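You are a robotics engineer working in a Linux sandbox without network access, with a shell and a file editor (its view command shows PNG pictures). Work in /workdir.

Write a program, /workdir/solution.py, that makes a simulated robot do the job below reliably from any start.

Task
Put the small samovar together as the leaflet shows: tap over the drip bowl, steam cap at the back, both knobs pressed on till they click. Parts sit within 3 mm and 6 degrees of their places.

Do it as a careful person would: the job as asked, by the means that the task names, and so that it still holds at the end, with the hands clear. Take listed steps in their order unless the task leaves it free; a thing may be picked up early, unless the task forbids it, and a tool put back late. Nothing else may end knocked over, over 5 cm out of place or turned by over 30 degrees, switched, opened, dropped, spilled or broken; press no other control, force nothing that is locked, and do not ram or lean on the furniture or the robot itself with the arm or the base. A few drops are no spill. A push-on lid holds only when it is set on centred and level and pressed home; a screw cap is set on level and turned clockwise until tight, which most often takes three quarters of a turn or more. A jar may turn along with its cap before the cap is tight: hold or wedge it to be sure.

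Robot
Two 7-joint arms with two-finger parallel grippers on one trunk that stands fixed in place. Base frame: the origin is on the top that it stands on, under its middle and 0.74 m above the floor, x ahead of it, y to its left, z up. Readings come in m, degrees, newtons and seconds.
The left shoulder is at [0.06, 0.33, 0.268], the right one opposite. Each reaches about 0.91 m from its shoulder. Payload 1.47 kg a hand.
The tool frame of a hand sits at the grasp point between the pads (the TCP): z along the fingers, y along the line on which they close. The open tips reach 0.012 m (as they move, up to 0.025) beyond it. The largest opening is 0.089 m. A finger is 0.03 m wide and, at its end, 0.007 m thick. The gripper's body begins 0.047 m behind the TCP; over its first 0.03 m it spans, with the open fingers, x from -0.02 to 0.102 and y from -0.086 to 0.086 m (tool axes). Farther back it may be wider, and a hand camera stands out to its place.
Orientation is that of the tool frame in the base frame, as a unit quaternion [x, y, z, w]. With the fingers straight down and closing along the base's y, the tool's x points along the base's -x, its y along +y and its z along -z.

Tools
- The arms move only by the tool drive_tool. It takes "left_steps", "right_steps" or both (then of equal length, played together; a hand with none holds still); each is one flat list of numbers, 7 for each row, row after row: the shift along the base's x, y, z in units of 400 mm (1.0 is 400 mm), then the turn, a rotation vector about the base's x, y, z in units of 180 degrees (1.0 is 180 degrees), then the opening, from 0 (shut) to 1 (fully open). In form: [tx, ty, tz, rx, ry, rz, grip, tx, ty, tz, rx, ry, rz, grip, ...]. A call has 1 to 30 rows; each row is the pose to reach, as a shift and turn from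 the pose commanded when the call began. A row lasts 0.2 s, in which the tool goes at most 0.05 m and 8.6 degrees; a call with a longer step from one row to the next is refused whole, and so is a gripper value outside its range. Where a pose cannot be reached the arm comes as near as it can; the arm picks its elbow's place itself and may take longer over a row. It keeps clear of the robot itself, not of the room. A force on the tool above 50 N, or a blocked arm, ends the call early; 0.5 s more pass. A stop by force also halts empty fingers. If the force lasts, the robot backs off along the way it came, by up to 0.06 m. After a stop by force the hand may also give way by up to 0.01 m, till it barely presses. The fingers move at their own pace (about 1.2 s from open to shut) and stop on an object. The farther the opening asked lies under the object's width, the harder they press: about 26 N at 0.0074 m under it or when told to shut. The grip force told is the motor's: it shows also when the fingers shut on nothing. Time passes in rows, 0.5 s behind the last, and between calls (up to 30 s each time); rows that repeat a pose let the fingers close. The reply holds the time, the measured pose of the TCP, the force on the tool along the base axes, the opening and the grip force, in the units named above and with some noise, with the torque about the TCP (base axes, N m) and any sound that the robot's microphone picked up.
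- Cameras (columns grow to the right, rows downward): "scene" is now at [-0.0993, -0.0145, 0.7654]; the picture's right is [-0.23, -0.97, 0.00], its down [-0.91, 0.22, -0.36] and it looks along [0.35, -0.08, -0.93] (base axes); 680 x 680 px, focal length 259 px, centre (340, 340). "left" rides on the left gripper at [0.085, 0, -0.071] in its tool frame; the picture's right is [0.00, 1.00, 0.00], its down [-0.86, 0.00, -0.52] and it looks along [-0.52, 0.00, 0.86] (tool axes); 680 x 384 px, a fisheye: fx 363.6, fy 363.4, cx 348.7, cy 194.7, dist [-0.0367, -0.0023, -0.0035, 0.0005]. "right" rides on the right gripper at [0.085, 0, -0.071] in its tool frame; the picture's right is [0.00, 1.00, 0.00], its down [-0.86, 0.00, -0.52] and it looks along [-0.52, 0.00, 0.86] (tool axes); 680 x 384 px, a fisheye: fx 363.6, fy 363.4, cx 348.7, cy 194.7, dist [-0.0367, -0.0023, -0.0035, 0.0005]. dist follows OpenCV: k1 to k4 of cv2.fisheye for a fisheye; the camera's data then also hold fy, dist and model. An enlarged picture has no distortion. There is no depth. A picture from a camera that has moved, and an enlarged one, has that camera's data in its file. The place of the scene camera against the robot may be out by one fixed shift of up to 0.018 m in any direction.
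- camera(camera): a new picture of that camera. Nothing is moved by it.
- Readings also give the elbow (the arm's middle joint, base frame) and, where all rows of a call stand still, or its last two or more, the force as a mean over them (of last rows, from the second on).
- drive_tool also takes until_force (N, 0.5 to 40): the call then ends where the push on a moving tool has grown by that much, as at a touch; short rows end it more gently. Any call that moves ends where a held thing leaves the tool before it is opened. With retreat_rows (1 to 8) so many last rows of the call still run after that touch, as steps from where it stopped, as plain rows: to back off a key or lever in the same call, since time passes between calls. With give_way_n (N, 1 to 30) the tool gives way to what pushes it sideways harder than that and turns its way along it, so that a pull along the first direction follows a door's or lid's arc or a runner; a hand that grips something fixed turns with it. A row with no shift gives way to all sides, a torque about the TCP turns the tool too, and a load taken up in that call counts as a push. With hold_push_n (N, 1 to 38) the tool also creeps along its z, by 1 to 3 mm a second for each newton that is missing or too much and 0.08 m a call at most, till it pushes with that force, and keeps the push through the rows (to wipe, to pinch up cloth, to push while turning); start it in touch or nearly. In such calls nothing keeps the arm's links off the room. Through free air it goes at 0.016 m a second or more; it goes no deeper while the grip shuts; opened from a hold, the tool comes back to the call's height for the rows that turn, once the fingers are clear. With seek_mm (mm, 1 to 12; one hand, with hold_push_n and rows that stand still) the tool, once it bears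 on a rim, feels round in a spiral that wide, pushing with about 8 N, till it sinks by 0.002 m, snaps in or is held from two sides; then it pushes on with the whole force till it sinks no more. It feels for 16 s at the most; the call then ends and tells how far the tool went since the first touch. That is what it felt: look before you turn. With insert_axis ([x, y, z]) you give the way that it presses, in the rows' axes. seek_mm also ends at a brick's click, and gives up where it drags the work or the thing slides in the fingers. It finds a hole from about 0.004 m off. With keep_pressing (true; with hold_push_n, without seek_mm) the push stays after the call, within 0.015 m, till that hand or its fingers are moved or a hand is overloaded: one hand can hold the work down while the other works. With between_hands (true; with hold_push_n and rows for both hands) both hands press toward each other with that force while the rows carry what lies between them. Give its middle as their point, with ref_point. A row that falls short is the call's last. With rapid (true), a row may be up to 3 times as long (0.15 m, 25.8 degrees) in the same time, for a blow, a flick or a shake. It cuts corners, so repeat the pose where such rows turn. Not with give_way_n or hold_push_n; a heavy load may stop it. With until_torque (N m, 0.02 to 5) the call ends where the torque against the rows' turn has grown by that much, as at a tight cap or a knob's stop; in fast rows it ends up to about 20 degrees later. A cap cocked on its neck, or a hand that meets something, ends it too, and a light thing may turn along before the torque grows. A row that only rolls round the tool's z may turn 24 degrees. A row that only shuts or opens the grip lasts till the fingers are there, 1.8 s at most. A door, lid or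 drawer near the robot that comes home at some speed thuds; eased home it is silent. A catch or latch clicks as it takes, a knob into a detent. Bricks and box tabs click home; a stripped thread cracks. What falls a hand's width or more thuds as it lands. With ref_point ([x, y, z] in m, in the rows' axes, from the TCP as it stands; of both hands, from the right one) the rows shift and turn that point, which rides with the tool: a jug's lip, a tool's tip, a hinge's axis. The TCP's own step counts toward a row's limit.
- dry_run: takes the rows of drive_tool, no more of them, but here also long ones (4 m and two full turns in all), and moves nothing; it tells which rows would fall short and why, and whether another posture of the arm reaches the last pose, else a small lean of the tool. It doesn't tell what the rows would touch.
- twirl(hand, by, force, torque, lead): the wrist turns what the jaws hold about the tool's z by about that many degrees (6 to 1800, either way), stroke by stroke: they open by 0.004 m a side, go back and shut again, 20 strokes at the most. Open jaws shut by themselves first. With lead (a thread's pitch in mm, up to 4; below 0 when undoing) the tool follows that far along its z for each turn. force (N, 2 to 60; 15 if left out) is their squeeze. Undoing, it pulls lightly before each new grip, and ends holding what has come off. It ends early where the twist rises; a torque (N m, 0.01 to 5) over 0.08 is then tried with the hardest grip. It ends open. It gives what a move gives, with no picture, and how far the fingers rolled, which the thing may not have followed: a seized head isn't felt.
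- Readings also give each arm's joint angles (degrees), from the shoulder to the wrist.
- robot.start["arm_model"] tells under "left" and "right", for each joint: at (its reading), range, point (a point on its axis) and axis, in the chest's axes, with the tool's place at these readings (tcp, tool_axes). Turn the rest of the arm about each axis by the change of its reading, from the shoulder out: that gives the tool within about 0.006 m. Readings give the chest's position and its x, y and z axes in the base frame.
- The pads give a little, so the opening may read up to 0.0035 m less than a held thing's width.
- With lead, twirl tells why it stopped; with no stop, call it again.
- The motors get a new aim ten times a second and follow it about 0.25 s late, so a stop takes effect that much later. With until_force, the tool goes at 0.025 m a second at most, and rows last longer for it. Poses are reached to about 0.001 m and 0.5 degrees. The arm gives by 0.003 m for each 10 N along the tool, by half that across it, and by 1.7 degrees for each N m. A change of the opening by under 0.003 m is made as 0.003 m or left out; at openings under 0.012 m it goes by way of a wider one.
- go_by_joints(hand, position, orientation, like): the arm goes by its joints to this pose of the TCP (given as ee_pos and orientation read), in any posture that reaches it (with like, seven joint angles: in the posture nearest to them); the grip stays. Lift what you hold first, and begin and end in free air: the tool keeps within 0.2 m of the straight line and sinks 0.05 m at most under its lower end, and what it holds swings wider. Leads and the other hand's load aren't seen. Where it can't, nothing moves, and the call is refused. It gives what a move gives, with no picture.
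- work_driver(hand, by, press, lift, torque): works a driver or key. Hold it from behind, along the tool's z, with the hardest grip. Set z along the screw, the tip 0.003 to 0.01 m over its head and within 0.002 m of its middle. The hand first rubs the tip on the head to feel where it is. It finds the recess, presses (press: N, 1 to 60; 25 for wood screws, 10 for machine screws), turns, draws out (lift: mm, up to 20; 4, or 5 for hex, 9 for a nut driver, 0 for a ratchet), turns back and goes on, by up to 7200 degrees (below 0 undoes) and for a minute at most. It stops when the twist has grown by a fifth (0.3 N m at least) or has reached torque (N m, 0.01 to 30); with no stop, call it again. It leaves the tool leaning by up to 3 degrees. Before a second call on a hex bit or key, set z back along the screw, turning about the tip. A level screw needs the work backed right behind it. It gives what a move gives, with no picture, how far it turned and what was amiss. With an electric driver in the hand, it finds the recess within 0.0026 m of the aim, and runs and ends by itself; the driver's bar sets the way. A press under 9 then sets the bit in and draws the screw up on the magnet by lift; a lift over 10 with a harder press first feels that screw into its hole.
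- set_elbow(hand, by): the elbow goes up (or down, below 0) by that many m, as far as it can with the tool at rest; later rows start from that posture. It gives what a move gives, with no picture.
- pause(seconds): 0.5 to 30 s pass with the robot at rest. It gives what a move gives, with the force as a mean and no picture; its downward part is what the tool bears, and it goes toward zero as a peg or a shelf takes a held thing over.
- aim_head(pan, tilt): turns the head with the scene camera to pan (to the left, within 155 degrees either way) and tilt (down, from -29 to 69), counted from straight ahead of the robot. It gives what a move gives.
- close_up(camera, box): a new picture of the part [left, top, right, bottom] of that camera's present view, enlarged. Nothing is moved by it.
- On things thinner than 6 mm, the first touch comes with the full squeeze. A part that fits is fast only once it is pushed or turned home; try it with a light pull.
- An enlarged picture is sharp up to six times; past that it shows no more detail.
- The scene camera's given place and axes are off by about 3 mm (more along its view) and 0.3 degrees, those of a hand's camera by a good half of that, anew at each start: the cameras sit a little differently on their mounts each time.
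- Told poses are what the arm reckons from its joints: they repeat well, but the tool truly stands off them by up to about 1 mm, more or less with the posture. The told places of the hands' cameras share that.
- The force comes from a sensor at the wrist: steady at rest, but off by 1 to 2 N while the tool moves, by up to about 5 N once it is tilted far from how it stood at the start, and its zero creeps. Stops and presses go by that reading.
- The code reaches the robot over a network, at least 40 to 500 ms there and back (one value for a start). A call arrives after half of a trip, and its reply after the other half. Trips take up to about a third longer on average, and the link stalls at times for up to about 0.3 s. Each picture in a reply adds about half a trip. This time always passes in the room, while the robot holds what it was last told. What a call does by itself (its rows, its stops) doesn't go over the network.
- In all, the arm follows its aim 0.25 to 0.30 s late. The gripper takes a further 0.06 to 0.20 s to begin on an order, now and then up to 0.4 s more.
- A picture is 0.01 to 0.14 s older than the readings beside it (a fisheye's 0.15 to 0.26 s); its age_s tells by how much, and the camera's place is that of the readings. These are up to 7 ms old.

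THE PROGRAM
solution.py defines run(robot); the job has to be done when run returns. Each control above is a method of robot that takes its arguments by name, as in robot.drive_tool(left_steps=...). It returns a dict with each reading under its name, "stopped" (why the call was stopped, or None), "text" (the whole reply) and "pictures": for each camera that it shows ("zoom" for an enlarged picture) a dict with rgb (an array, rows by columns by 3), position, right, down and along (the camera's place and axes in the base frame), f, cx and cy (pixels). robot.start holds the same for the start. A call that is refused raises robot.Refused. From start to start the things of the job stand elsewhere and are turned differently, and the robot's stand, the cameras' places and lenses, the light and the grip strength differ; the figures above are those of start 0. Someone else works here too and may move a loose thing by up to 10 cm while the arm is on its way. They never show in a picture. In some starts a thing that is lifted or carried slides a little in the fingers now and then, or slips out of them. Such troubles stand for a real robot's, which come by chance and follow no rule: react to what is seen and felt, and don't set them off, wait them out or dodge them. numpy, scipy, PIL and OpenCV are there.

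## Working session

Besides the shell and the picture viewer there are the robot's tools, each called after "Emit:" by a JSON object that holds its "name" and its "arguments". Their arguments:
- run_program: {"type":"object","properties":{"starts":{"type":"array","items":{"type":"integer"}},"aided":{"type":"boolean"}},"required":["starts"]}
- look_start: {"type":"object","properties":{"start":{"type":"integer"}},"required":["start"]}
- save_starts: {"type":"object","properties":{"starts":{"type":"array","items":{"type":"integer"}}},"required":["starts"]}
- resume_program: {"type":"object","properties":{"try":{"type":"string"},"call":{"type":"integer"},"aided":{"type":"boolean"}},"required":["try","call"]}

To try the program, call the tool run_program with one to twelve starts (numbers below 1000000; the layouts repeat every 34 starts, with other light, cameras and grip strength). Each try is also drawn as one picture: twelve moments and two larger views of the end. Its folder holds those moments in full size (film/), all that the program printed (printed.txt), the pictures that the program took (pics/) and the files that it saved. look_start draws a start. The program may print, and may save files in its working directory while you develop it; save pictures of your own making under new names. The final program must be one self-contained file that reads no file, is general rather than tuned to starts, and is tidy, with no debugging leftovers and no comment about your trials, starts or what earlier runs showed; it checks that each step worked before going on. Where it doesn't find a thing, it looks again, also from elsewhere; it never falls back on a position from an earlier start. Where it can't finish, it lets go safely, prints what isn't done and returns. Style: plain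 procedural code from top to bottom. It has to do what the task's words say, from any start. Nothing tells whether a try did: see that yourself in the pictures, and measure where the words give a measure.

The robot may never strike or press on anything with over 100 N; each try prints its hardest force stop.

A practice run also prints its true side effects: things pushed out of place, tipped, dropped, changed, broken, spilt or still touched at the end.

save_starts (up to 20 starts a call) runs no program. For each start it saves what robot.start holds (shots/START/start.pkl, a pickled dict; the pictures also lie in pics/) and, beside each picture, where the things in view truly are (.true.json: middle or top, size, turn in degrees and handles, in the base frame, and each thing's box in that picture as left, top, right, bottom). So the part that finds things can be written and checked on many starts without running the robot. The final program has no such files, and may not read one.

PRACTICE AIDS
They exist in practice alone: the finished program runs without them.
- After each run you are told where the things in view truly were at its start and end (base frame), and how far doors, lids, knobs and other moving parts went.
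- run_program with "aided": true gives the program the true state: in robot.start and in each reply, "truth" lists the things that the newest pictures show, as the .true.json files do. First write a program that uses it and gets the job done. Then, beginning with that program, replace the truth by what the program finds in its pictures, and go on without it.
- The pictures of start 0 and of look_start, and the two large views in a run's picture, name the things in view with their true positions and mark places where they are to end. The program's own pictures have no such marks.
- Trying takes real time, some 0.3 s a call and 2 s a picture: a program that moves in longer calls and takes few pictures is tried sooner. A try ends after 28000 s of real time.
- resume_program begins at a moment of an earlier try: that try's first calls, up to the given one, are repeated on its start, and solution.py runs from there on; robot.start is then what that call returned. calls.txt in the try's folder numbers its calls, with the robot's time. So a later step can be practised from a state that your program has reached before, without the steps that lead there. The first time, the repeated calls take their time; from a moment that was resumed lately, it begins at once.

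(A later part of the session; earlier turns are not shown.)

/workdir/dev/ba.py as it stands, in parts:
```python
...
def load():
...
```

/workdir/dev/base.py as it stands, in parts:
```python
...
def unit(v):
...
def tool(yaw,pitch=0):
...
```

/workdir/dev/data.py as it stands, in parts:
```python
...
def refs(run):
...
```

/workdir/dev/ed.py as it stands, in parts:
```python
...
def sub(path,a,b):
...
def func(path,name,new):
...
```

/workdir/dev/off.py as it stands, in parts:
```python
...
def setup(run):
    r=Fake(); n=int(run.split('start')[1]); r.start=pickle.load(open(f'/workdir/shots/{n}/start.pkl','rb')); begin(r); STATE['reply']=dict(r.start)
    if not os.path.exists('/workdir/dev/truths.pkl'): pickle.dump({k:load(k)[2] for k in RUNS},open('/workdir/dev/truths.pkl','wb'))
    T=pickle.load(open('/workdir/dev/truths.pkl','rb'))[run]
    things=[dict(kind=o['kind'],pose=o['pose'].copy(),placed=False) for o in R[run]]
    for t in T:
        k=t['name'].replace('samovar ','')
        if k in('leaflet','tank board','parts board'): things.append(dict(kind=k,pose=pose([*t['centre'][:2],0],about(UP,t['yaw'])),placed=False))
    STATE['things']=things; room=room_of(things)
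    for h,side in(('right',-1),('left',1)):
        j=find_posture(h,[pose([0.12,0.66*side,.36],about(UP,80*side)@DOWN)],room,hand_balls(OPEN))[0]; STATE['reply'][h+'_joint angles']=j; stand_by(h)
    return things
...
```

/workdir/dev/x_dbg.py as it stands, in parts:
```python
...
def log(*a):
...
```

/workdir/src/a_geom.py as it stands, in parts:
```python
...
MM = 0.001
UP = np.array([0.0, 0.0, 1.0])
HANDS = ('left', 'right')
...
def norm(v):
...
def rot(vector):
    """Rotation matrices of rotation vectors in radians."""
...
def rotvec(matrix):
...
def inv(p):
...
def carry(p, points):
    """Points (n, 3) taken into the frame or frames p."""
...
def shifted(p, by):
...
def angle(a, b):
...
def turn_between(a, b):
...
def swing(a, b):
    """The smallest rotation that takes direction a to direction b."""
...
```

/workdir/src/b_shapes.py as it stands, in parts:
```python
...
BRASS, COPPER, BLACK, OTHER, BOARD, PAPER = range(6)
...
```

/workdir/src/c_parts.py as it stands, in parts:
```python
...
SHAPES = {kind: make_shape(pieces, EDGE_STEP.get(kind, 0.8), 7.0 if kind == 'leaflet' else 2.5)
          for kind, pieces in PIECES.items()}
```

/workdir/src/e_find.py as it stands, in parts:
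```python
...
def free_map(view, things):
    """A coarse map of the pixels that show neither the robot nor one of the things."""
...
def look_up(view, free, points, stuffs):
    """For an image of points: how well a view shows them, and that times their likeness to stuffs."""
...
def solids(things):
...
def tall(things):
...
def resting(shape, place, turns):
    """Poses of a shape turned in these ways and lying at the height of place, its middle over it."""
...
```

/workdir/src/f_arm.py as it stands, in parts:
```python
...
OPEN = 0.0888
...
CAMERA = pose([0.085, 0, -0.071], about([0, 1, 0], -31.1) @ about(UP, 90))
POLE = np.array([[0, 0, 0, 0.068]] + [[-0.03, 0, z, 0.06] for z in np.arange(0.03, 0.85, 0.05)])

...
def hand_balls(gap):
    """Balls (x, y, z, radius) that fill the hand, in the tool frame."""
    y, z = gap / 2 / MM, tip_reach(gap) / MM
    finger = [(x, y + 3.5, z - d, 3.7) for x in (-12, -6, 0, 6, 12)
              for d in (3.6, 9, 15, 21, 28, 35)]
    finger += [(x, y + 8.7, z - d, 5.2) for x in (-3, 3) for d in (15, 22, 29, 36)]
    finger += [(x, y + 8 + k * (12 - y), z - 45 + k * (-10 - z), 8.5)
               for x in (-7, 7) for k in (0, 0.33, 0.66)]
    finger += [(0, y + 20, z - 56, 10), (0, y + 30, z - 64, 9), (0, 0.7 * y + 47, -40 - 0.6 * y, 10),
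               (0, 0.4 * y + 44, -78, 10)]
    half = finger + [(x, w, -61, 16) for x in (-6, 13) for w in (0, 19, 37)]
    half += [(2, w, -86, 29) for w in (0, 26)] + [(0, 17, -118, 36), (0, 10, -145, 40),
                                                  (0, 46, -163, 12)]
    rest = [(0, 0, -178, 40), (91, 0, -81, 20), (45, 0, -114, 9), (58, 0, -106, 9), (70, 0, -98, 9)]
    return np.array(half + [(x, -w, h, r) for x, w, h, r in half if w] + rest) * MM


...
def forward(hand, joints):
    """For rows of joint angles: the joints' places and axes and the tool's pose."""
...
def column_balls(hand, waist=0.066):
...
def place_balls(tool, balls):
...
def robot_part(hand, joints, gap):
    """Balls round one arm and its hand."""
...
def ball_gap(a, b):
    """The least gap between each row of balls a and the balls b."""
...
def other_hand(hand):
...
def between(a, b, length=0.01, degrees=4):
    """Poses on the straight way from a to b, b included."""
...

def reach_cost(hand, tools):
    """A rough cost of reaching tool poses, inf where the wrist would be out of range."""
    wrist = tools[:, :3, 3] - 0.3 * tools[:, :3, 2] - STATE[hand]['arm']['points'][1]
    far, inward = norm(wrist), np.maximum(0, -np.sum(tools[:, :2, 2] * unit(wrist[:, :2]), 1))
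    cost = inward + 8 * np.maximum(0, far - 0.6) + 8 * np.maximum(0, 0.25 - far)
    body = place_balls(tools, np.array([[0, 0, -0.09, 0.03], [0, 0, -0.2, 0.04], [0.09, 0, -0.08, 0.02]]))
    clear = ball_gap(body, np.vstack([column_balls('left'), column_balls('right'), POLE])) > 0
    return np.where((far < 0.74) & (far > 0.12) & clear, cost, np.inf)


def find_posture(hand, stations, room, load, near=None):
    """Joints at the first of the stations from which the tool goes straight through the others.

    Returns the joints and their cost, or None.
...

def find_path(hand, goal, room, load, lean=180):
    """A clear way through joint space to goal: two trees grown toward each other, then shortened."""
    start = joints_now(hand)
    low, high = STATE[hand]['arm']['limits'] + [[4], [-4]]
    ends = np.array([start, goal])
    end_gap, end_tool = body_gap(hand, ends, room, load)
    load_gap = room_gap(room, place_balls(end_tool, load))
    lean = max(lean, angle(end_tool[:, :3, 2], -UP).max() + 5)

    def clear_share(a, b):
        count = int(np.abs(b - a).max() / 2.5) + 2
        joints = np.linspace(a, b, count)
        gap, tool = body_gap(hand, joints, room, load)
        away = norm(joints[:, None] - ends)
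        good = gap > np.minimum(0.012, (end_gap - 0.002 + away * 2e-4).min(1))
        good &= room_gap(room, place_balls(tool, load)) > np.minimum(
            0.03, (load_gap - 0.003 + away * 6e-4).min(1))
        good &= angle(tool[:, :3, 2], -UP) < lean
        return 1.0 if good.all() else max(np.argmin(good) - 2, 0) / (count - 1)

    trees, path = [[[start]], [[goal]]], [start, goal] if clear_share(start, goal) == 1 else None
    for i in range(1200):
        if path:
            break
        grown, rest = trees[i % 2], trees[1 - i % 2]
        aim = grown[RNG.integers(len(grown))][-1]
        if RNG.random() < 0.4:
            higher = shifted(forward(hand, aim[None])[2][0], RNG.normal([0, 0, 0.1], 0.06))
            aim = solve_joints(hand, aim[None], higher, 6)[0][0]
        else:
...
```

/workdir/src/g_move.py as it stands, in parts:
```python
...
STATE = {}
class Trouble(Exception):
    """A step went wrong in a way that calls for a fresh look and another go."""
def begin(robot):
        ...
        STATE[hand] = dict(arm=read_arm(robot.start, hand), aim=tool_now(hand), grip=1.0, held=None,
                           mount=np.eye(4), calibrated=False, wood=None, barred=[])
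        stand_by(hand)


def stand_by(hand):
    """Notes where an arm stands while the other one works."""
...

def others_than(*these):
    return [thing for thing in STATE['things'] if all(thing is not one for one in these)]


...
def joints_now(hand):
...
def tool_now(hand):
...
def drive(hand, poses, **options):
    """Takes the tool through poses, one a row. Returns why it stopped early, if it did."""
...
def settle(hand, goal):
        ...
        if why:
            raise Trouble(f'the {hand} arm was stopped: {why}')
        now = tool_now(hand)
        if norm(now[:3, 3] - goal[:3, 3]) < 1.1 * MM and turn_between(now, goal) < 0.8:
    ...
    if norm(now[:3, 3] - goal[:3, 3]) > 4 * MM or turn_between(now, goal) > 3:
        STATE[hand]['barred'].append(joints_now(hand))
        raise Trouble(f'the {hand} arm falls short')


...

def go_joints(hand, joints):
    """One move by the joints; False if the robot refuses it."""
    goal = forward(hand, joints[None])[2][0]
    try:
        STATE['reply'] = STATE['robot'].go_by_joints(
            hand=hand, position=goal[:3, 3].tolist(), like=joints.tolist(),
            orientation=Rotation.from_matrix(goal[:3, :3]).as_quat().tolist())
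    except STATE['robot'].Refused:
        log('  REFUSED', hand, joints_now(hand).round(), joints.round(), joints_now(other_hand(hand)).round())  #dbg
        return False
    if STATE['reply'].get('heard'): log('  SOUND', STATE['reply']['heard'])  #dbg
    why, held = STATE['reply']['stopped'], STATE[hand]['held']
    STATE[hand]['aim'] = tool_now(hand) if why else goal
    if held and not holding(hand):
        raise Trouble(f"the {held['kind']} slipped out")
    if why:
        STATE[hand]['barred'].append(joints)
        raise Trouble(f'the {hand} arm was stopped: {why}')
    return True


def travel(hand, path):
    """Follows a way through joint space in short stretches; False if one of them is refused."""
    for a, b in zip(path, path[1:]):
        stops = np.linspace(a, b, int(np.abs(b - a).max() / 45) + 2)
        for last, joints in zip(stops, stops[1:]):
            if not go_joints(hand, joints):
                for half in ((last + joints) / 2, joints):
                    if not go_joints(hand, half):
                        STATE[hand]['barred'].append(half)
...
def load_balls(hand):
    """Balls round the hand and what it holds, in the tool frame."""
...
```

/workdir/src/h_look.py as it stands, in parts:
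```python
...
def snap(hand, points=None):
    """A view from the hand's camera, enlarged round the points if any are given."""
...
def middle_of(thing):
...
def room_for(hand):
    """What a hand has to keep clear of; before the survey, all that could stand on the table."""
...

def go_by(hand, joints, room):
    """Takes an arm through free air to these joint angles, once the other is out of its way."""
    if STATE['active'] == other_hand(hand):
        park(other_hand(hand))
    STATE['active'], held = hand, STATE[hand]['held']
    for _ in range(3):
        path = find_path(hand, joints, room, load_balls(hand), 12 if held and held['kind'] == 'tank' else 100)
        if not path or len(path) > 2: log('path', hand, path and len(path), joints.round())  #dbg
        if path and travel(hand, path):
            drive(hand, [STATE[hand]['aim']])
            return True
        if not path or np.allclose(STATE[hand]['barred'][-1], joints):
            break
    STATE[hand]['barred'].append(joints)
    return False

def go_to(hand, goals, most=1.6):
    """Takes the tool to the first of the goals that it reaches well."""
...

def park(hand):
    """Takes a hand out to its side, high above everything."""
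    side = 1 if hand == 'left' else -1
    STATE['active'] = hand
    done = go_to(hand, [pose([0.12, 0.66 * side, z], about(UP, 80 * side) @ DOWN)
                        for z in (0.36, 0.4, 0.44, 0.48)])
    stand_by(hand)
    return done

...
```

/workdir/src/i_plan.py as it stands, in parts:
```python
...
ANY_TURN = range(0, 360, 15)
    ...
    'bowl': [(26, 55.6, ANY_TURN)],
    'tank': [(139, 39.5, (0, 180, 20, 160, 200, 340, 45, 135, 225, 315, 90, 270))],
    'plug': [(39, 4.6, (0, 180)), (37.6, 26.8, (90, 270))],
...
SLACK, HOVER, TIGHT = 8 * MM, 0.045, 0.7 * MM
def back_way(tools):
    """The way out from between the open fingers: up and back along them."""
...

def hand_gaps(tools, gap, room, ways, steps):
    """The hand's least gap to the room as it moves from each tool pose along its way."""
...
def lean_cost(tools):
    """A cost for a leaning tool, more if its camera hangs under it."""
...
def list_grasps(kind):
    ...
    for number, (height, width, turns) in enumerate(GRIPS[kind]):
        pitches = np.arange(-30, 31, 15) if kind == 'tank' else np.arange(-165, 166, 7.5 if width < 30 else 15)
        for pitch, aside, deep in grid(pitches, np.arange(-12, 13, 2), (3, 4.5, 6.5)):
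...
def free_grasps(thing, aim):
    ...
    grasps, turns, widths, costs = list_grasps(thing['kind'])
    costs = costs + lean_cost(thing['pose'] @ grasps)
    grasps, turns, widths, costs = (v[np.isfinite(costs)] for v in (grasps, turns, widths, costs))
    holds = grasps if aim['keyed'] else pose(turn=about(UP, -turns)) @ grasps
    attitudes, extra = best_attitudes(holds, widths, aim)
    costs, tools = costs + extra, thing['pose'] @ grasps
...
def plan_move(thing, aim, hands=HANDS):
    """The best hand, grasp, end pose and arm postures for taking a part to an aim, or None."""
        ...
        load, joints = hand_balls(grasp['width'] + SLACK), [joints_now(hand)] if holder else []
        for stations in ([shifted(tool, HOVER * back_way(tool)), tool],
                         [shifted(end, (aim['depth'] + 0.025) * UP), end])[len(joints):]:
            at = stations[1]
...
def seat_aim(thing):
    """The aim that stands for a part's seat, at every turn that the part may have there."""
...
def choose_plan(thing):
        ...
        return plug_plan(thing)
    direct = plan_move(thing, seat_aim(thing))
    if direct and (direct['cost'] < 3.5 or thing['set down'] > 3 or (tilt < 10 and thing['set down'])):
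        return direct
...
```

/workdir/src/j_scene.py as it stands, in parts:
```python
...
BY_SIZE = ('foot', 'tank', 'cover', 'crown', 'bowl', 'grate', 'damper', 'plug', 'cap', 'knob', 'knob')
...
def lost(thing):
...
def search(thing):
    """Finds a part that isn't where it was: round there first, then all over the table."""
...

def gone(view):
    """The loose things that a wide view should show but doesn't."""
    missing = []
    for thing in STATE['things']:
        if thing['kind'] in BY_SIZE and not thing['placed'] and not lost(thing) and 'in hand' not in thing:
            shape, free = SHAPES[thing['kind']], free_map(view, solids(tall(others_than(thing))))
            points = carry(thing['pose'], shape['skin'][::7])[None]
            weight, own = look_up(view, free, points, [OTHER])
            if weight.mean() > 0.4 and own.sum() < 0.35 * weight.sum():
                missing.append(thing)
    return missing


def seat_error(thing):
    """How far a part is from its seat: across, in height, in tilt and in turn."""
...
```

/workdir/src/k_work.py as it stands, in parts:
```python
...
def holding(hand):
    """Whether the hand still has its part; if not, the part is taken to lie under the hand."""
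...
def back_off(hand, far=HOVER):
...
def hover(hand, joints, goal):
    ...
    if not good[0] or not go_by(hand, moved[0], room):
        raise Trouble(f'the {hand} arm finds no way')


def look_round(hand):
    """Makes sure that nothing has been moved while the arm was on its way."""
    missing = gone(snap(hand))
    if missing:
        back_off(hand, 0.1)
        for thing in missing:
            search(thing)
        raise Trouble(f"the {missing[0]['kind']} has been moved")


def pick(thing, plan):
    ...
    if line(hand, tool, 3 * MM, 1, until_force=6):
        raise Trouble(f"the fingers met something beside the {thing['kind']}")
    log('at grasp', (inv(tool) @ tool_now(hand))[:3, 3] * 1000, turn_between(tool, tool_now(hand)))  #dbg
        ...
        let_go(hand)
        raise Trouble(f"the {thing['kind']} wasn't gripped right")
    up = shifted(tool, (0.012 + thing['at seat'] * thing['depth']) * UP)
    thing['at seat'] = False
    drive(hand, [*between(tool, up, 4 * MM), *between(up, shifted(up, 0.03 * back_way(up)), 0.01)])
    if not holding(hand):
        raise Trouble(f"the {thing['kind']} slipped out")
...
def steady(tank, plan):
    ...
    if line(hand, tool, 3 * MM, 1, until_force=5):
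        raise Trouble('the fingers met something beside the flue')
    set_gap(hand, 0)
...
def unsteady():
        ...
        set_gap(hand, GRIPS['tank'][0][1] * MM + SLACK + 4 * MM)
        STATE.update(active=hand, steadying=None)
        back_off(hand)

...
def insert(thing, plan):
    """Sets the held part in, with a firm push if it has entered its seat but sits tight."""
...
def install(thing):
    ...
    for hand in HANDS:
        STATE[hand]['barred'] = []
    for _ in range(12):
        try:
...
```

```bash
cd /workdir && grep -h " plan \(knob\|cap\|plug\)" runs/025_start{0,1,5,6,9,10,11,12}/log.txt | awk '{print $3,$4,$5,$6,$7,$8}' | uniq | tr '\n' ';'; echo; tail -22 runs/025_start3/log.txt | head -8; python - <<'E'
import pickle
R=pickle.load(open('/workdir/dev/refs.pkl','rb'))
import numpy as np
for r in R:
    print(r[4:],' '.join(f"{o['kind'][:3]}{np.degrees(np.arccos(np.clip(o['pose'][2,2],-1,1))):.0f}" for o in R[r] if o['pose'][2,2]<.99))
E
```

```text
plug right 1.09 False 0.57 0.00;plug left 2.53 True 0.41 0.25;cap right 1.14 True 7.39 7.31;knob right 8.27 False 44.86 10.00;knob right 5.17 False 12.47 67.50;knob left 0.97 True 1.08 0.19;knob right 11.91 False 13.47 74.50;knob left 0.54 True 0.91 0.22;plug right 0.59 False 0.20 0.00;plug right 3.86 False 39.02 37.50;plug left 2.19 True 0.17 0.21;cap right 1.00 True 0.39 0.03;knob right 2.60 True 12.80 29.97;knob right 6.44 False 56.40 37.50;knob right 0.35 True 0.70 0.10;plug right 2.72 True 0.30 0.28;cap right 0.83 True 0.24 0.50;knob right 8.71 False 14.39 74.50;knob right 0.47 True 1.23 0.36;knob right 6.27 False 78.19 15.00;knob right 6.45 False 78.18 15.00;knob right 6.60 False 78.12 15.00;knob right 6.12 False 78.07 15.00;knob right 6.56 False 78.20 15.00;knob right 6.46 False 78.13 15.00;knob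 right 6.26 False 78.23 15.00;knob right 6.42 False 78.38 15.00;knob right 6.43 False 78.20 15.00;knob right 6.33 False 78.01 15.00;knob right 6.30 False 78.19 15.00;knob right 6.38 False 78.21 15.00;plug right 1.90 True 0.28 0.01;cap right 0.63 True 0.38 0.27;knob left 6.67 False 63.43 30.00;knob right 6.60 False 78.30 15.00;knob right 6.87 False 78.32 15.00;knob right 6.31 False 78.46 15.00;knob left 6.63 False 55.86 37.50;knob left 6.77 False 55.78 37.50;knob left 7.47 False 63.60 22.00;knob left 6.94 False 55.79 37.50;knob right 7.30 False 78.61 15.00;knob right 7.40 False 78.71 15.00;knob left 6.91 False 63.30 22.00;knob right 7.22 False 78.60 15.00;plug right 3.63 True 7.76 7.36;cap right 1.36 True 0.09 0.70;knob right 15.85 True 20.63 75.31;knob right 10.42 False 12.30 74.50;knob left 1.36 True 7.39 7.78;plug right 3.30 False 7.43 7.50;plug right 2.20 True 0.34 0.17;plug right 3.06 True 0.36 0.17;plug right 11.20 False 70.03 30.00;plug right 12.83 False 34.15 67.50;plug right 2.28 True 0.27 0.17;plug right 2.70 True 0.09 0.17;plug right 2.51 True 0.09 0.17;plug right 2.90 True 0.09 0.17;plug right 3.08 True 0.09 0.17;plug right 3.18 True 0.09 0.17;plug right 3.58 True 0.09 0.17;plug right 2.01 True 0.14 0.09;plug right 2.13 True 0.17 0.09;plug right 2.25 True 0.17 0.09;plug right 2.20 True 0.17 0.09;plug right 2.37 True 0.17 0.09;plug right 2.44 True 0.17 0.09;plug right 2.53 True 0.17 0.09;cap right 8.23 False 75.63 15.00;cap left 0.85 True 0.31 0.18;knob left 9.37 False 13.15 74.50;knob left 5.16 False 33.16 45.00;knob left 0.39 True 0.31 0.12;knob left 3.24 False 3.52 2.50;knob right 5.32 False 41.61 37.50;knob right 0.76 True 0.19 0.10;plug right 1.58 True 0.38 0.18;cap right 0.88 True 0.45 0.13;knob right 6.68 False 62.15 30.00;knob right 0.39 True 0.24 0.15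;knob right 8.11 False 49.06 37.00;knob right 0.31 True 0.26 0.10;
745 inspect tank 2 0.82 0.83 [0.4980 0.0739 0.0417 t76.0 y-131.0]
745 TROUBLE there is no way to take the tank
762 inspect tank 2 0.82 0.84 [0.4981 0.0739 0.0417 t75.9 y-130.9]
762 TROUBLE there is no way to take the tank
780 inspect tank 2 0.82 0.83 [0.4977 0.0740 0.0419 t76.0 y-131.1]
780 TROUBLE there is no way to take the tank
798 inspect tank 2 0.83 0.85 [0.4981 0.0739 0.0416 t75.9 y-130.9]
798 TROUBLE there is no way to take the tank
start0 gra19 kno180 kno93
start1 dam22 kno43 kno94
start2 cov9 kno93 kno93
start3 bow25 cro17 kno144 kno94
start4 cap88 cro20 dam23 kno94 kno94
start6 bow26 cro13 kno93 kno92
start7 kno93 kno94
start8 bow25 dam31 kno94 kno94
start9 gra17 cro13 kno93 kno94
start10 cap126 dam29 kno94 kno94
start12 gra23 kno92 kno94
start13 bow21 cov9 kno110 kno91
start17 plu100 kno79 kno92
start18 tan46 plu100 cro16 dam20 kno94
```

```bash
cd /workdir && cat dev/vs.py; ls runs/025_start3 | tail -30; cat dev/x_peek.py | cut -c1-200 | head -40
```

```text
import sys,glob,cv2,numpy as np,os
run=sorted(glob.glob(f'/workdir/runs/*{sys.argv[1]}'))[-1]; fs=sorted(glob.glob(run+'/v[0-9]*.jpg')); sel=[]
for a in sys.argv[2:]:
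    if a[0].isdigit():
        lo,_,hi=a.partition('-'); sel+=[f for f in fs if int(lo)<=int(os.path.basename(f)[1:4])<=int(hi or lo)]
    else: sel+=[f for f in fs if a in os.path.basename(f)]
ims=[cv2.imread(f) for f in sel or fs][:20]; n=3 if len(ims)<=6 else 4 if len(ims)<=16 else 5; S=480 if n==3 else 360 if n==4 else 300
ims=[cv2.resize(i,None,fx=S/480,fy=S/480,interpolation=cv2.INTER_AREA) for i in ims]; h=max(i.shape[0] for i in ims)
ims=[np.pad(i,((0,h-i.shape[0]),(0,S-i.shape[1]),(0,0))) for i in ims]; n=min(n,len(ims))
while len(ims)%n: ims.append(ims[0]*0)
cv2.imwrite('/tmp/a.png',np.vstack([np.hstack(ims[i:i+n]) for i in range(0,len(ims),n)]))
v028_in_bowl.jpg
v029_seat_bowl.jpg
v030_seat_bowl.jpg
v031_inspect_tank.jpg
v032_inspect_tank.jpg
v033_pick_tank.jpg
v034_miss_tank.jpg
v035_miss_tank.jpg
v036_inspect_tank.jpg
v037_inspect_tank.jpg
v038_inspect_tank.jpg
v039_inspect_tank.jpg
v040_inspect_tank.jpg
v041_inspect_tank.jpg
v042_inspect_tank.jpg
v043_inspect_tank.jpg
v044_inspect_tank.jpg
v045_inspect_tank.jpg
v046_inspect_tank.jpg
v047_inspect_tank.jpg
v048_inspect_tank.jpg
v049_inspect_tank.jpg
v050_inspect_tank.jpg
v051_inspect_tank.jpg
v052_inspect_tank.jpg
v053_inspect_tank.jpg
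v054_inspect_tank.jpg
v055_inspect_tank.jpg
v056_inspect_tank.jpg
v057_inspect_tank.jpg
def run(robot):
    begin(robot); park('right'); park('left')
    print(go_to('right',[camera_pose([0.3,-0.25,0.47],[0.3,0.1,0.47],t) for t in(UP,[1,0,0],-UP)],9)); stand_by('right')
    STATE['active']='left'; set_gap('left',.03); V=[]
    for yaw in (0,180,90,270):
        if not go_to('left',[pose([0.3,0.1,0.36],about(UP,yaw)@DOWN)],9): continue
        T=tool_now('left'); pic=robot.close_up(camera='right',box=[180,10,520,374])['pictures']['zoom']; view=make_view(pic,np.eye(4),[],np.zeros((0,4)))
        V.append((pic,T,joints_now('left'),reading('left','width')))
    pickle.dump((V,robot.start['arm_model']),open('hand.pkl','wb'))
```

```bash
cd /workdir && for s in 0 5 9 11; do echo == $s; grep -A12 " plan \(knob\|cap\) [a-z]* [0-9.]* False" runs/025_start$s/log.txt | grep "plan\|set down\|at grasp\|TROUB" | head -12; done; python dev/vs.py 025_start3 33-37
```

```text
== 0
778 plan knob right 8.27 False 44.86 10.00 [0.26 0.06 0.04] None
812 at grasp [-0.12 0.07 -0.75] 0.05
828 set down None [0.29 -0.37 -0.03]
843 plan knob right 5.17 False 12.47 67.50 [0.47 0.23 0.03] None
877 at grasp [0.37 -0.62 -0.09] 0.12
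894 set down None [-0.44 0.19 -0.15]
920 plan knob left 0.97 True 1.08 0.19 [0.20 -0.08 0.20] None
939 at grasp [0.12 -0.11 0.69] 0.22
1006 plan knob right 11.91 False 13.47 74.50 [0.43 0.21 0.03] None
1032 at grasp [-0.77 0.21 -0.73] 0.10
1053 set down stopped in row 8 ( [0.13 0.38 2.82]
1079 plan knob left 0.54 True 0.91 0.22 [0.23 -0.16 0.20] None
== 5
572 plan knob right 8.71 False 14.39 74.50 [0.43 -0.26 0.03] None
592 at grasp [0.27 -0.19 -0.04] 0.11
608 set down None [-0.20 -0.11 0.30]
626 plan knob right 0.47 True 1.23 0.36 [0.21 0.06 0.20] None
640 at grasp [0.01 -0.06 0.26] 0.26
726 plan knob right 6.27 False 78.19 15.00 [0.37 0.16 0.03] None
758 TROUBLE the fingers met something beside the knob
780 plan knob right 6.45 False 78.18 15.00 [0.39 0.15 0.03] None
804 TROUBLE the fingers met something beside the knob
817 plan knob right 6.60 False 78.12 15.00 [0.39 0.15 0.03] None
839 TROUBLE the fingers met something beside the knob
853 plan knob right 6.12 False 78.07 15.00 [0.39 0.16 0.03] None
== 9
768 plan knob right 10.42 False 12.30 74.50 [0.41 0.28 0.03] None
799 at grasp [0.29 0.07 -0.34] 0.26
832 set down stopped in row 7 ( [0.05 0.29 5.75]
860 plan knob left 1.36 True 7.39 7.78 [0.20 -0.17 0.20] None
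== 11
819 plan cap right 8.23 False 75.63 15.00 [0.43 0.19 0.03] None
843 at grasp [0.27 0.53 0.31] 0.10
866 set down None [-0.01 -0.38 0.74]
893 plan cap left 0.85 True 0.31 0.18 [0.33 0.15 0.19] None
907 at grasp [0.29 0.12 -0.57] 0.31
971 plan knob left 9.37 False 13.15 74.50 [0.43 0.26 0.02] None
1008 at grasp [-0.22 0.18 0.14] 0.06
1027 set down stopped in row 4 ( [0.56 -0.23 10.38]
1087 plan knob left 5.16 False 33.16 45.00 [0.41 0.24 0.03] None
1108 at grasp [-0.55 0.36 -0.16] 0.29
1127 set down None [-0.25 0.14 -0.79]
1146 plan knob left 0.39 True 0.31 0.12 [0.31 0.09 0.20] None
```

View /tmp/a.png

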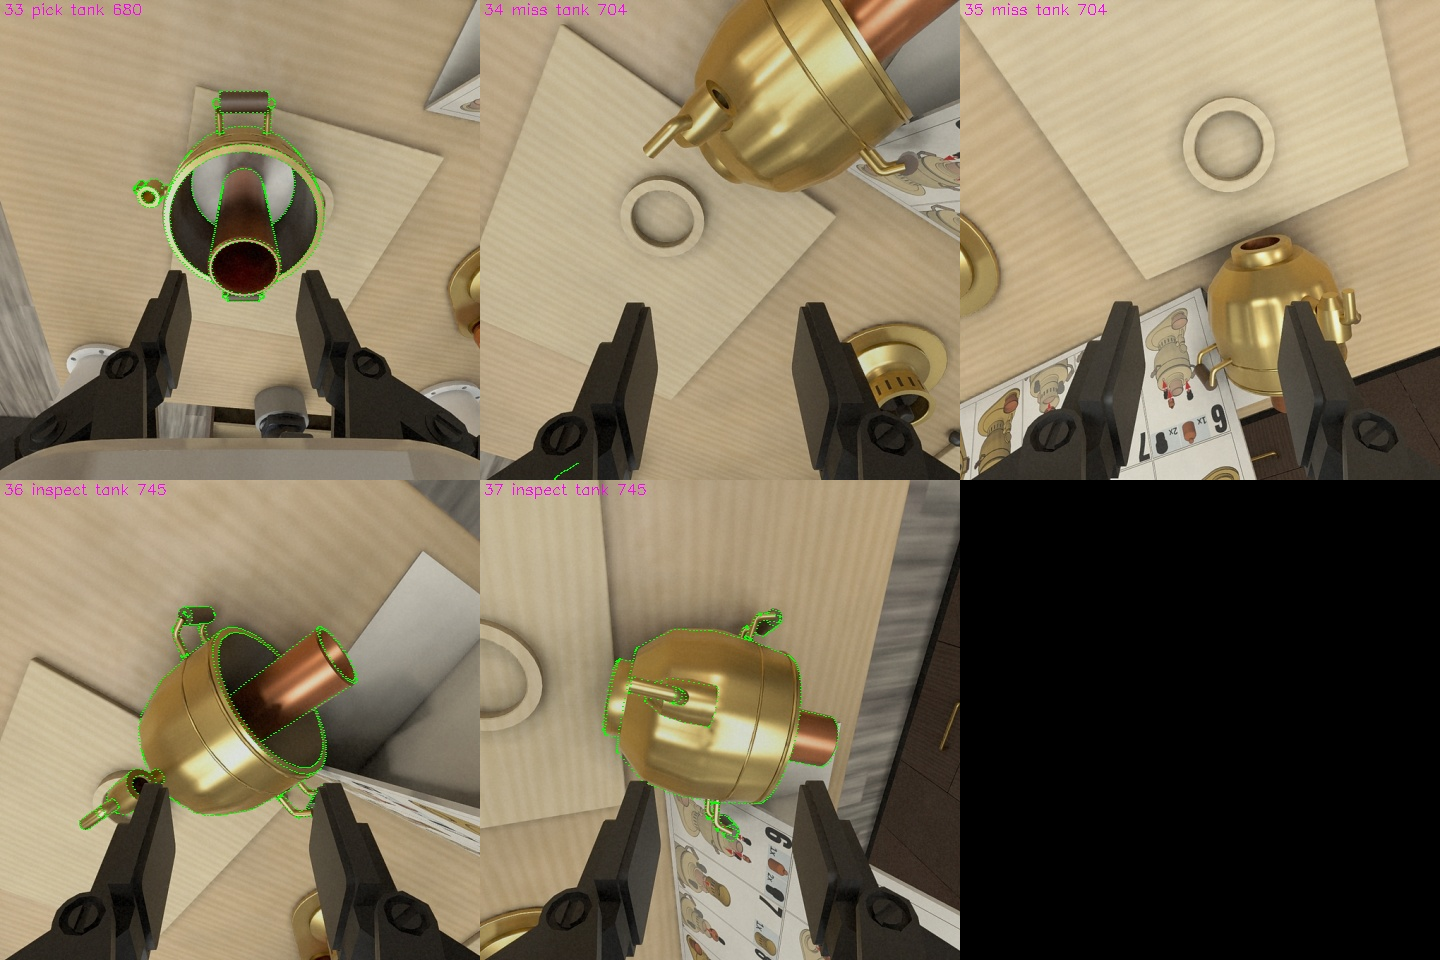

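```bash
cd /workdir && cat dev/ed.py && python - <<'E'
import sys; sys.path.insert(0,'/workdir/dev'); from ed import *
sub('f_arm.py',"""    half += [(2, w, -86, 29) for w in (0, 26)] + [(0, 17, -118, 36), (0, 10, -145, 40),
                                                  (0, 46, -163, 12)]
""","""    half += [(2, 0, -86, 29), (2, 26, -86, 29), (-46, 7, -88, 13), (-46, 7, -103, 13),
             (0, 17, -118, 36), (0, 10, -145, 40), (0, 46, -163, 12)]
""")
sub('f_arm.py',"""POLE = np""","""PARKED = np.array([-83.0, -27, 0, 121, 0, 86, 0])
POLE = np""")
func('f_arm.py','reach_cost','''def reach_cost(hand, tools):
    """A rough cost of reaching tool poses: inf out of the wrist's range, more near ones that failed."""
    wrist = tools[:, :3, 3] - 0.3 * tools[:, :3, 2] - STATE[hand]['arm']['points'][1]
    far, inward = norm(wrist), np.maximum(0, -np.sum(tools[:, :2, 2] * unit(wrist[:, :2]), 1))
    cost = inward + 8 * np.maximum(0, far - 0.6) + 8 * np.maximum(0, 0.25 - far)
    for failed in STATE[hand]['failed'] if len(tools) else ():
        near = norm(tools[:, :3, 3] - failed[:3, 3]) < 0.1
        cost += 4 * near * np.maximum(0, 1 - turn_between(tools, failed) / 40)
    body = np.array([[0, 0, -0.09, 0.03], [0, 0, -0.2, 0.04], [0.09, 0, -0.08, 0.02]])
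    fixed = np.vstack([column_balls('left'), column_balls('right'), POLE])
    clear = ball_gap(place_balls(tools, body), fixed) > 0
    return np.where((far < 0.74) & (far > 0.12) & clear, cost, np.inf)
''')
E
python - <<'E'
import os; os.chdir('/workdir/dev'); exec(open('lib.py').read())
class F:
    class Refused(Exception): pass
r=F(); r.start=pickle.load(open('/workdir/shots/0/start.pkl','rb')); begin(r)
for h in HANDS:
    print(h,STATE[h]['arm']['limits'])
    for q in (PARKED, PARKED*[-1,1,1,1,1,1,1]):
        print(q,forward(h,q[None])[2][0].round(2)[:3].ravel())
E
grep -h "REFUSED" runs/025_start4/log.txt | head; ls shots
```

```text
import re
def sub(path,a,b):
    path='/workdir/src/'+path; s=open(path).read(); assert s.count(a)==1,(path,a,s.count(a)); open(path,'w').write(s.replace(a,b))
def func(path,name,new):
    path='/workdir/src/'+path; s=open(path).read(); i=s.index('def '+name+'('); m=re.search(r'\n\n\n(?=\S)',s[i:]); j=i+m.start() if m else len(s)
    open(path,'w').write(s[:i]+new.strip('\n')+(s[j:] if m else '\n') if new else s[:i]+s[j:].lstrip('\n'))
left [[-175. -116. -175.   -3. -175.  -95. -175.]
 [ 175.  118.  175.  181.  175.  178.  175.]]
[-83. -27.   0. 121.   0.  86.   0.] [ 0.12  0.99  0.    0.1   0.99 -0.12  0.    0.66  0.    0.   -1.    0.36]
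[ 83. -27.   0. 121.   0.  86.   0.] [ 0.12 -0.99 -0.    0.1  -0.99 -0.12 -0.   -0.    0.    0.   -1.    0.36]
right [[-175. -116. -175.   -3. -175.  -95. -175.]
 [ 175.  118.  175.  181.  175.  178.  175.]]
[-83. -27.   0. 121.   0.  86.   0.] [ 0.12 -0.99 -0.    0.1  -0.99 -0.12 -0.   -0.66  0.    0.   -1.    0.36]
[ 83. -27.   0. 121.   0.  86.   0.] [ 0.12  0.99  0.    0.1   0.99 -0.12  0.    0.    0.    0.   -1.    0.36]
185   REFUSED right [58 27 19.00 99 -12.00 56 66] [60 31 19.00 99 -12.00 52 69] [-57 -29 -16.00 121 -8.00 87 9.00]
185   REFUSED right [58 27 19.00 99 -12.00 56 66] [59 29 19.00 99 -12.00 54 68] [-57 -29 -16.00 121 -8.00 87 9.00]
185   REFUSED right [58 27 19.00 99 -12.00 56 66] [60 31 19.00 99 -12.00 52 69] [-57 -29 -16.00 121 -8.00 87 9.00]
185   REFUSED right [58 27 19.00 99 -12.00 56 66] [59 29 19.00 99 -12.00 54 68] [-57 -29 -16.00 121 -8.00 87 9.00]
185   REFUSED right [58 27 19.00 99 -12.00 56 66] [60 31 19.00 99 -12.00 52 69] [-57 -29 -16.00 121 -8.00 87 9.00]
185   REFUSED right [58 27 19.00 99 -12.00 56 66] [59 29 19.00 99 -12.00 54 68] [-57 -29 -16.00 121 -8.00 87 9.00]
0
1
10
11
12
13
14
15
16
17
18
19
2
3
4
5
6
7
8
9
```

```bash
cd /workdir && python - <<'E'
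import sys; sys.path.insert(0,'/workdir/dev'); from ed import *
sub('g_move.py',"wood=None, barred=[])","wood=None, barred=[], failed=[])")
sub('g_move.py','''def others_than(''','''def take_over(hand):
    """Makes an arm the working one; it will be parked before the other one moves."""
    STATE['active'] = hand
    STATE[hand]['balls'] = robot_part(hand, PARKED, OPEN)


def failure(hand, tool, words):
    """A Trouble at a tool pose, which later plans then shun."""
    STATE[hand]['failed'].append(tool)
    return Trouble(words)


def others_than(''')
sub('g_move.py',"            raise Trouble(f'the {hand} arm was stopped: {why}')\n        now","            raise failure(hand, goal, f'the {hand} arm was stopped: {why}')\n        now")
sub('g_move.py',"""        STATE[hand]['barred'].append(joints_now(hand))
        raise Trouble(f'the {hand} arm falls short')""","""        raise failure(hand, goal, f'the {hand} arm falls short')""")
func('g_move.py','go_joints','''def go_joints(hand, joints):
    """One short move by the joints, or by rows where the robot refuses that. Tells if it got there."""
    me = STATE[hand]
    way = forward(hand, np.linspace(joints_now(hand), joints, 7)[1:])[2]
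    try:
        STATE['reply'] = STATE['robot'].go_by_joints(
            hand=hand, position=way[-1, :3, 3].tolist(), like=joints.tolist(),
            orientation=Rotation.from_matrix(way[-1, :3, :3]).as_quat().tolist())
        if STATE['reply'].get('heard'): log('  SOUND', STATE['reply']['heard'])  #dbg
        me['aim'] = tool_now(hand) if STATE['reply']['stopped'] else way[-1]
    except STATE['robot'].Refused:
        log('  REFUSED', hand, joints_now(hand).round(), joints.round(), joints_now(other_hand(hand)).round())  #dbg
        drive(hand, [p for a, b in zip([me['aim'], *way], way) for p in between(a, b, 0.02, 6)])
        log('  driven', joints_now(hand) - joints)  #dbg
    why, held = STATE['reply']['stopped'], me['held']
    if held and not holding(hand):
        raise Trouble(f"the {held['kind']} slipped out")
    there = np.allclose(me['aim'], way[-1]) and np.abs(joints_now(hand) - joints).max() < 40
    if not there:
        me['barred'].append(joints)
    if why:
        raise Trouble(f'the {hand} arm was stopped: {why}')
    return there
''')
func('g_move.py','travel','''def travel(hand, path):
    """Follows a way through joint space in short stretches. Tells whether it came to the end."""
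    for a, b in zip(path, path[1:]):
        for joints in np.linspace(a, b, int(np.abs(b - a).max() / 45) + 2)[1:]:
            if not go_joints(hand, joints):
                return False
    return True
''')
func('h_look.py','go_by','''def go_by(hand, joints, room):
    """Takes an arm through free air to these joint angles, once the other is out of its way."""
    if STATE['active'] == other_hand(hand):
        park(other_hand(hand))
    take_over(hand)
    for _ in range(3):
        path = find_path(hand, joints, room, load_balls(hand))
        if not path or len(path) > 2: log('path', hand, path and len(path), joints.round())  #dbg
        if not path:
            break
        if travel(hand, path):
            drive(hand, [STATE[hand]['aim']])
            return True
    return False
''')
func('h_look.py','park','''def park(hand):
    """Takes a hand out to its side, high above everything."""
    take_over(hand)
    spare = shifted(forward(hand, PARKED[None])[2], np.outer((0.04, 0.08, 0.12), UP))
    done = go_by(hand, PARKED, room_for(hand)) or go_to(hand, spare)
    stand_by(hand)
    return done
''')
sub('f_arm.py','''def find_path(hand, goal, room, load, lean=180):
    """A clear way through joint space to goal: two trees grown toward each other, then shortened."""
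    start = joints_now(hand)
''','''def find_path(hand, goal, room, load):
    """A clear way through joint space to goal: two trees grown toward each other, then shortened.

    The tool keeps pointing downward, and a tank in it stays as upright as can be.
    """
    start, held = joints_now(hand), STATE[hand]['held']
    axis, lean = (held['in hand'][:3, 2], 12) if held and held['kind'] == 'tank' else (-UP, 100)
''')
sub('f_arm.py',"""    lean = max(lean, angle(end_tool[:, :3, 2], -UP).max() + 5)
""","""    lean = max(lean, angle(end_tool[:, :3, :3] @ axis, UP).max() + 5)
    if end_gap[1] < 0:
        return None
""")
sub('f_arm.py',"angle(tool[:, :3, 2], -UP) < lean","angle(tool[:, :3, :3] @ axis, UP) < lean")
sub('f_arm.py',"        grown, rest = trees[i % 2], trees[1 - i % 2]\n","        grown, rest, lean = trees[i % 2], trees[1 - i % 2], lean + 0.03\n")
sub('k_work.py',"        STATE.update(active=hand, steadying=None)\n","        STATE['steadying'] = None\n        take_over(hand)\n")
sub('k_work.py',"raise Trouble(f'the {hand} arm finds no way')","raise failure(hand, goal, f'the {hand} arm finds no way')")
sub('k_work.py',"""raise Trouble(f"the fingers met something beside the {thing['kind']}")""","""raise failure(hand, tool, f"the fingers met something beside the {thing['kind']}")""")
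sub('k_work.py',"""raise Trouble(f"the {thing['kind']} wasn't gripped right")""","""raise failure(hand, tool, f"the {thing['kind']} wasn't gripped right")""")
sub('k_work.py',"raise Trouble('the fingers met something beside the flue')","raise failure(hand, tool, 'the fingers met something beside the flue')")
sub('k_work.py',"        STATE[hand]['barred'] = []\n","        STATE[hand].update(barred=[], failed=[])\n")
func('k_work.py','look_round','''def look_round(hand):
    """Makes sure that nothing near the hand has been moved while the arm was on its way."""
    missing = gone(snap(hand))
    if missing:
        back_off(hand, 0.1)
        for thing in missing:
            thing['sought at'] = middle_of(thing)
            search(thing)
        raise Trouble(f"the {missing[0]['kind']} may have been moved")
''')
func('j_scene.py','gone','''def gone(view):
    """The loose things that a wide view should show close by but doesn't, each once for a place."""
    missing = []
    for thing in STATE['things']:
        if thing['kind'] in BY_SIZE and not thing['placed'] and not lost(thing) and 'in hand' not in thing:
            shape, middle = SHAPES[thing['kind']], middle_of(thing)
            if (norm(middle - view['camera'][:3, 3]) < 0.25 + 4 * shape['radius']
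                    and norm(middle - thing.get('sought at', -UP)) > 0.015):
                free = free_map(view, solids(tall(others_than(thing))))
                weight, own = look_up(view, free, carry(thing['pose'], shape['skin'][::7])[None], [OTHER])
                if weight.mean() > 0.4 and own.sum() < 0.35 * weight.sum():
                    missing.append(thing)
    return missing
''')
# tank that has fallen over
sub('i_plan.py',"'tank': [(139, 39.5, (0, 180, 20, 160, 200, 340, 45, 135, 225, 315, 90, 270))],","'tank': [(139, 39.5, ANY_TURN)],")
sub('i_plan.py',"np.arange(-30, 31, 15) if kind == 'tank'","np.arange(-60, 61, 15) if kind == 'tank'")
sub('i_plan.py',"""    costs = costs + lean_cost(thing['pose'] @ grasps)
""","""    costs = costs + lean_cost(thing['pose'] @ grasps)
    if fallen_tank(thing):
        costs += 60 * (thing['pose'] @ grasps)[:, 2, 1] ** 2
""")
sub('i_plan.py','''def hand_gaps(''','''def fallen_tank(thing):
    return thing['kind'] == 'tank' and angle(thing['pose'][:3, 2], UP) > 12


def lift_poses(thing, tool):
    """The tool's way up with a part. A fallen tank is raised about its base, as it hangs upright."""
    p = thing['pose']
    if fallen_tank(thing):
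        share, shape = np.linspace(0, 1, 25)[1:, None], SHAPES['tank']
        poses = resting(shape, 0 * UP, rot(share * rotvec(swing(p[:3, 2], UP))) @ p[:3, :3])
        poses[:, :2, 3] = p[:2, 3]
        return list(shifted(poses, (carry(p, shape['hull'])[:, 2].min() + 0.05 * share) * UP) @ inv(p) @ tool)
    up = shifted(tool, (0.012 + thing['at seat'] * thing['depth']) * UP)
    return [*between(tool, up, 4 * MM), *between(up, shifted(up, 0.03 * back_way(up)), 0.01)]


def hand_gaps(''')
sub('k_work.py',"""    up = shifted(tool, (0.012 + thing['at seat'] * thing['depth']) * UP)
    thing['at seat'] = False
    drive(hand, [*between(tool, up, 4 * MM), *between(up, shifted(up, 0.03 * back_way(up)), 0.01)])
""","""    drive(hand, lift_poses(thing, tool))
    thing.update({'at seat': False, 'pose': tool_now(hand) @ thing['in hand']})
""")
sub('i_plan.py',"""        for stations in ([shifted(tool, HOVER * back_way(tool)), tool],
""","""        raised = lift_poses(thing, tool)[11::12] if fallen_tank(thing) else []
        for stations in ([shifted(tool, HOVER * back_way(tool)), tool, *raised],
""")
sub('i_plan.py',"    direct = plan_move(thing, seat_aim(thing))\n","    direct = None if fallen_tank(thing) else plan_move(thing, seat_aim(thing))\n")
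E
cd dev; sed -i "s/things=\[dict(kind=o\['kind'\],pose=o\['pose'\].copy(),placed=False) for o in R\[run\]\]/things=[{'kind':o['kind'],'pose':o['pose'].copy(),'placed':False,'at seat':False} for o in R[run]]/; s/j=find_posture(h,\[pose.*hand_balls(OPEN))\[0\]; STATE/j=PARKED; STATE/" off.py; export OMP_NUM_THREADS=1 OPENBLAS_NUM_THREADS=1; (timeout 560 python off.py 0 > /tmp/o0.txt 2>&1 & timeout 560 python off.py 1 > /tmp/o1.txt 2>&1; wait); cat /tmp/o0.txt /tmp/o1.txt
```

```text
start0 |gra(19) r1.9 12>8 |bow(0) l4.4 15>15 T0 l0.5 0>0 |tan(0) l0.5 0>0 |plu(0) r1.2 0>0 T0 l4.5 0>0 |cov(0) r0.6 0>0 |cap(0) r1.3 0>0 |kno(180) r8.6 45>10 T125 r4.7 64>30 T0 l1.0 0>0 |kno(93) r4.3 4>3 T95 l5.2 40>53 T0 l0.6 0>0 |cro(0) r2.5 15>15 |dam(0) r1.8 0>0 t116
start2 |gra(0) r0.7 0>0 |bow(0) r0.6 0>0 |tan(0) l1.1 0>0 |plu(0) r0.7 0>0 T0 l3.5 0>0 |cov(9) r0.7 9>0 |cap(0) r1.3 7>8 |kno(93) r6.8 55>38 T0 r0.4 0>0 |kno(93) r8.1 26>60 T8 r0.6 0>0 |cro(0) r0.6 0>0 |dam(0) r0.7 0>0 t62
start4 |gra(1) l0.6 1>0 |bow(0) r2.2 15>15 |tan(0) l0.5 0>0 |plu(0) r4.2 0>0 |cov(0) r0.7 0>0 |cap(88) r7.5 58>20 T10 r1.0 0>0 |kno(94) r13.3 11>75 T8 r0.5 0>0 |kno(94) r6.9 57>38 T0 r1.3 8>7 |cro(20) r3.4 10>15 |dam(23) r1.0 23>0 t55
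start7 |gra(1) r0.4 1>1 |bow(1) r0.6 1>1 |tan(0) r1.3 0>1 |plu(0) r3.5 0>1 |cov(0) r0.5 0>1 |cap(0) r0.9 0>1 |kno(93) r7.2 48>37 T8 r0.4 0>1 |kno(94) r7.4 19>67 T8 r0.7 0>1 |cro(0) r1.3 0>1 |dam(0) r0.7 0>1 t38
start9 |gra(17) r1.9 9>7 |bow(0) l2.6 15>15 |tan(0) l0.5 0>0 |plu(1) r0.9 1>0 T0 r5.0 0>0 |cov(0) r0.5 0>0 |cap(0) r1.4 0>0 |kno(93) r4.1 5>3 T95 r5.7 43>53 T0 r0.7 0>0 |kno(94) r12.3 19>67 T8 l0.7 0>0 |cro(13) r1.3 13>0 |dam(0) r0.8 0>0 t82
start12 |gra(23) l1.0 16>7 |bow(1) r0.6 1>0 |tan(0) r0.6 0>0 |plu(0) r3.4 0>0 |cov(0) r0.5 0>0 |cap(0) r1.0 0>0 |kno(92) r7.2 55>30 T8 r0.7 0>0 |kno(94) r7.5 49>37 T8 r0.4 0>0 |cro(0) r0.9 0>0 |dam(0) r0.5 0>0 t47
start17 |gra(0) r0.9 0>0 |bow(0) l3.3 0>0 |tan(0) l0.5 0>0 |plu(100) r13.1 33>68 T0 r4.4 0>0 |cov(0) r0.7 0>0 |cap(0) r1.4 0>0 |kno(79) r5.4 34>45 T0 l0.7 0>0 |kno(92) r6.6 62>30 T0 l0.7 0>0 |cro(1) r0.7 1>0 |dam(0) r0.7 0>0 t61
start1 |gra(0) r0.8 0>0 |bow(0) r0.8 0>0 |tan(0) l1.1 0>0 |plu(0) r0.8 0>0 T0 l5.3 0>0 |cov(0) r0.7 0>0 |cap(0) r1.1 0>0 |kno(43) r3.3 6>45 |kno(94) r7.0 49>37 T8 r0.4 0>0 |cro(0) r2.2 15>15 |dam(22) r1.1 22>0 t56
start3 |gra(0) r0.6 0>0 |bow(25) l2.4 19>15 |tan(1) r1.0 1>0 |plu(0) r1.0 0>0 T0 r5.1 0>0 |cov(0) r0.4 0>0 |cap(0) r1.6 8>8 |kno(144) r5.8 18>3 T125 r5.4 33>60 T0 r0.5 0>0 |kno(94) r9.3 27>60 T8 r0.6 0>0 |cro(17) r3.8 2>15 T0 r0.4 0>0 |dam(0) r0.5 0>0 t88
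start6 |gra(0) r0.5 0>0 |bow(26) r1.9 15>15 |tan(0) r0.7 0>0 |plu(0) r3.9 0>0 |cov(0) r0.7 0>0 |cap(0) r1.1 0>0 |kno(93) l7.5 56>30 T8 r0.5 0>0 |kno(92) r6.6 62>30 T0 r0.5 0>0 |cro(13) r0.8 13>0 |dam(0) r2.2 8>7 t46
start8 |gra(0) l1.1 0>0 |bow(25) NONE |tan(1) l0.5 1>0 |plu(0) r0.8 0>0 T0 r4.8 0>0 |cov(0) r1.2 0>0 |cap(0) r1.0 0>0 |kno(94) r8.5 49>37 T8 l0.6 0>0 |kno(94) r11.0 19>67 T8 r0.7 0>0 |cro(0) r2.3 15>15 |dam(31) r1.5 24>8 t72
start10 |gra(0) l5.7 15>15 T0 r1.1 0>0 |bow(0) l1.6 0>0 |tan(0) l0.4 0>0 |plu(1) r3.7 1>0 T0 r4.3 0>0 |cov(0) r0.7 0>0 |cap(126) NONE |kno(94) r7.2 57>30 T8 l0.4 0>0 |kno(94) l6.0 64>22 T8 l0.8 0>0 |cro(0) l0.5 0>0 |dam(29) l3.0 9>30 t63
start13 |gra(0) r0.7 0>0 |bow(21) r2.6 9>30 |tan(0) l0.8 0>0 |plu(0) r3.5 0>0 |cov(9) r1.4 12>15 |cap(0) r1.1 0>0 |kno(110) r15.9 35>67 T8 r0.6 0>0 |kno(91) r6.9 61>30 T0 r0.5 0>0 |cro(0) r1.1 0>0 |dam(0) r0.7 0>0 t36
start18 |gra(0) r0.4 0>0 |bow(0) r0.4 0>0 |tan(46) NONE |plu(100) NONE |cov(1) r0.6 1>0 |cap(1) r1.1 1>0 |kno(0) r1.3 0>0 |kno(94) r6.9 64>22 T8 r0.4 0>0 |cro(16) r2.9 2>15 |dam(20) r1.0 6>15 t29
```

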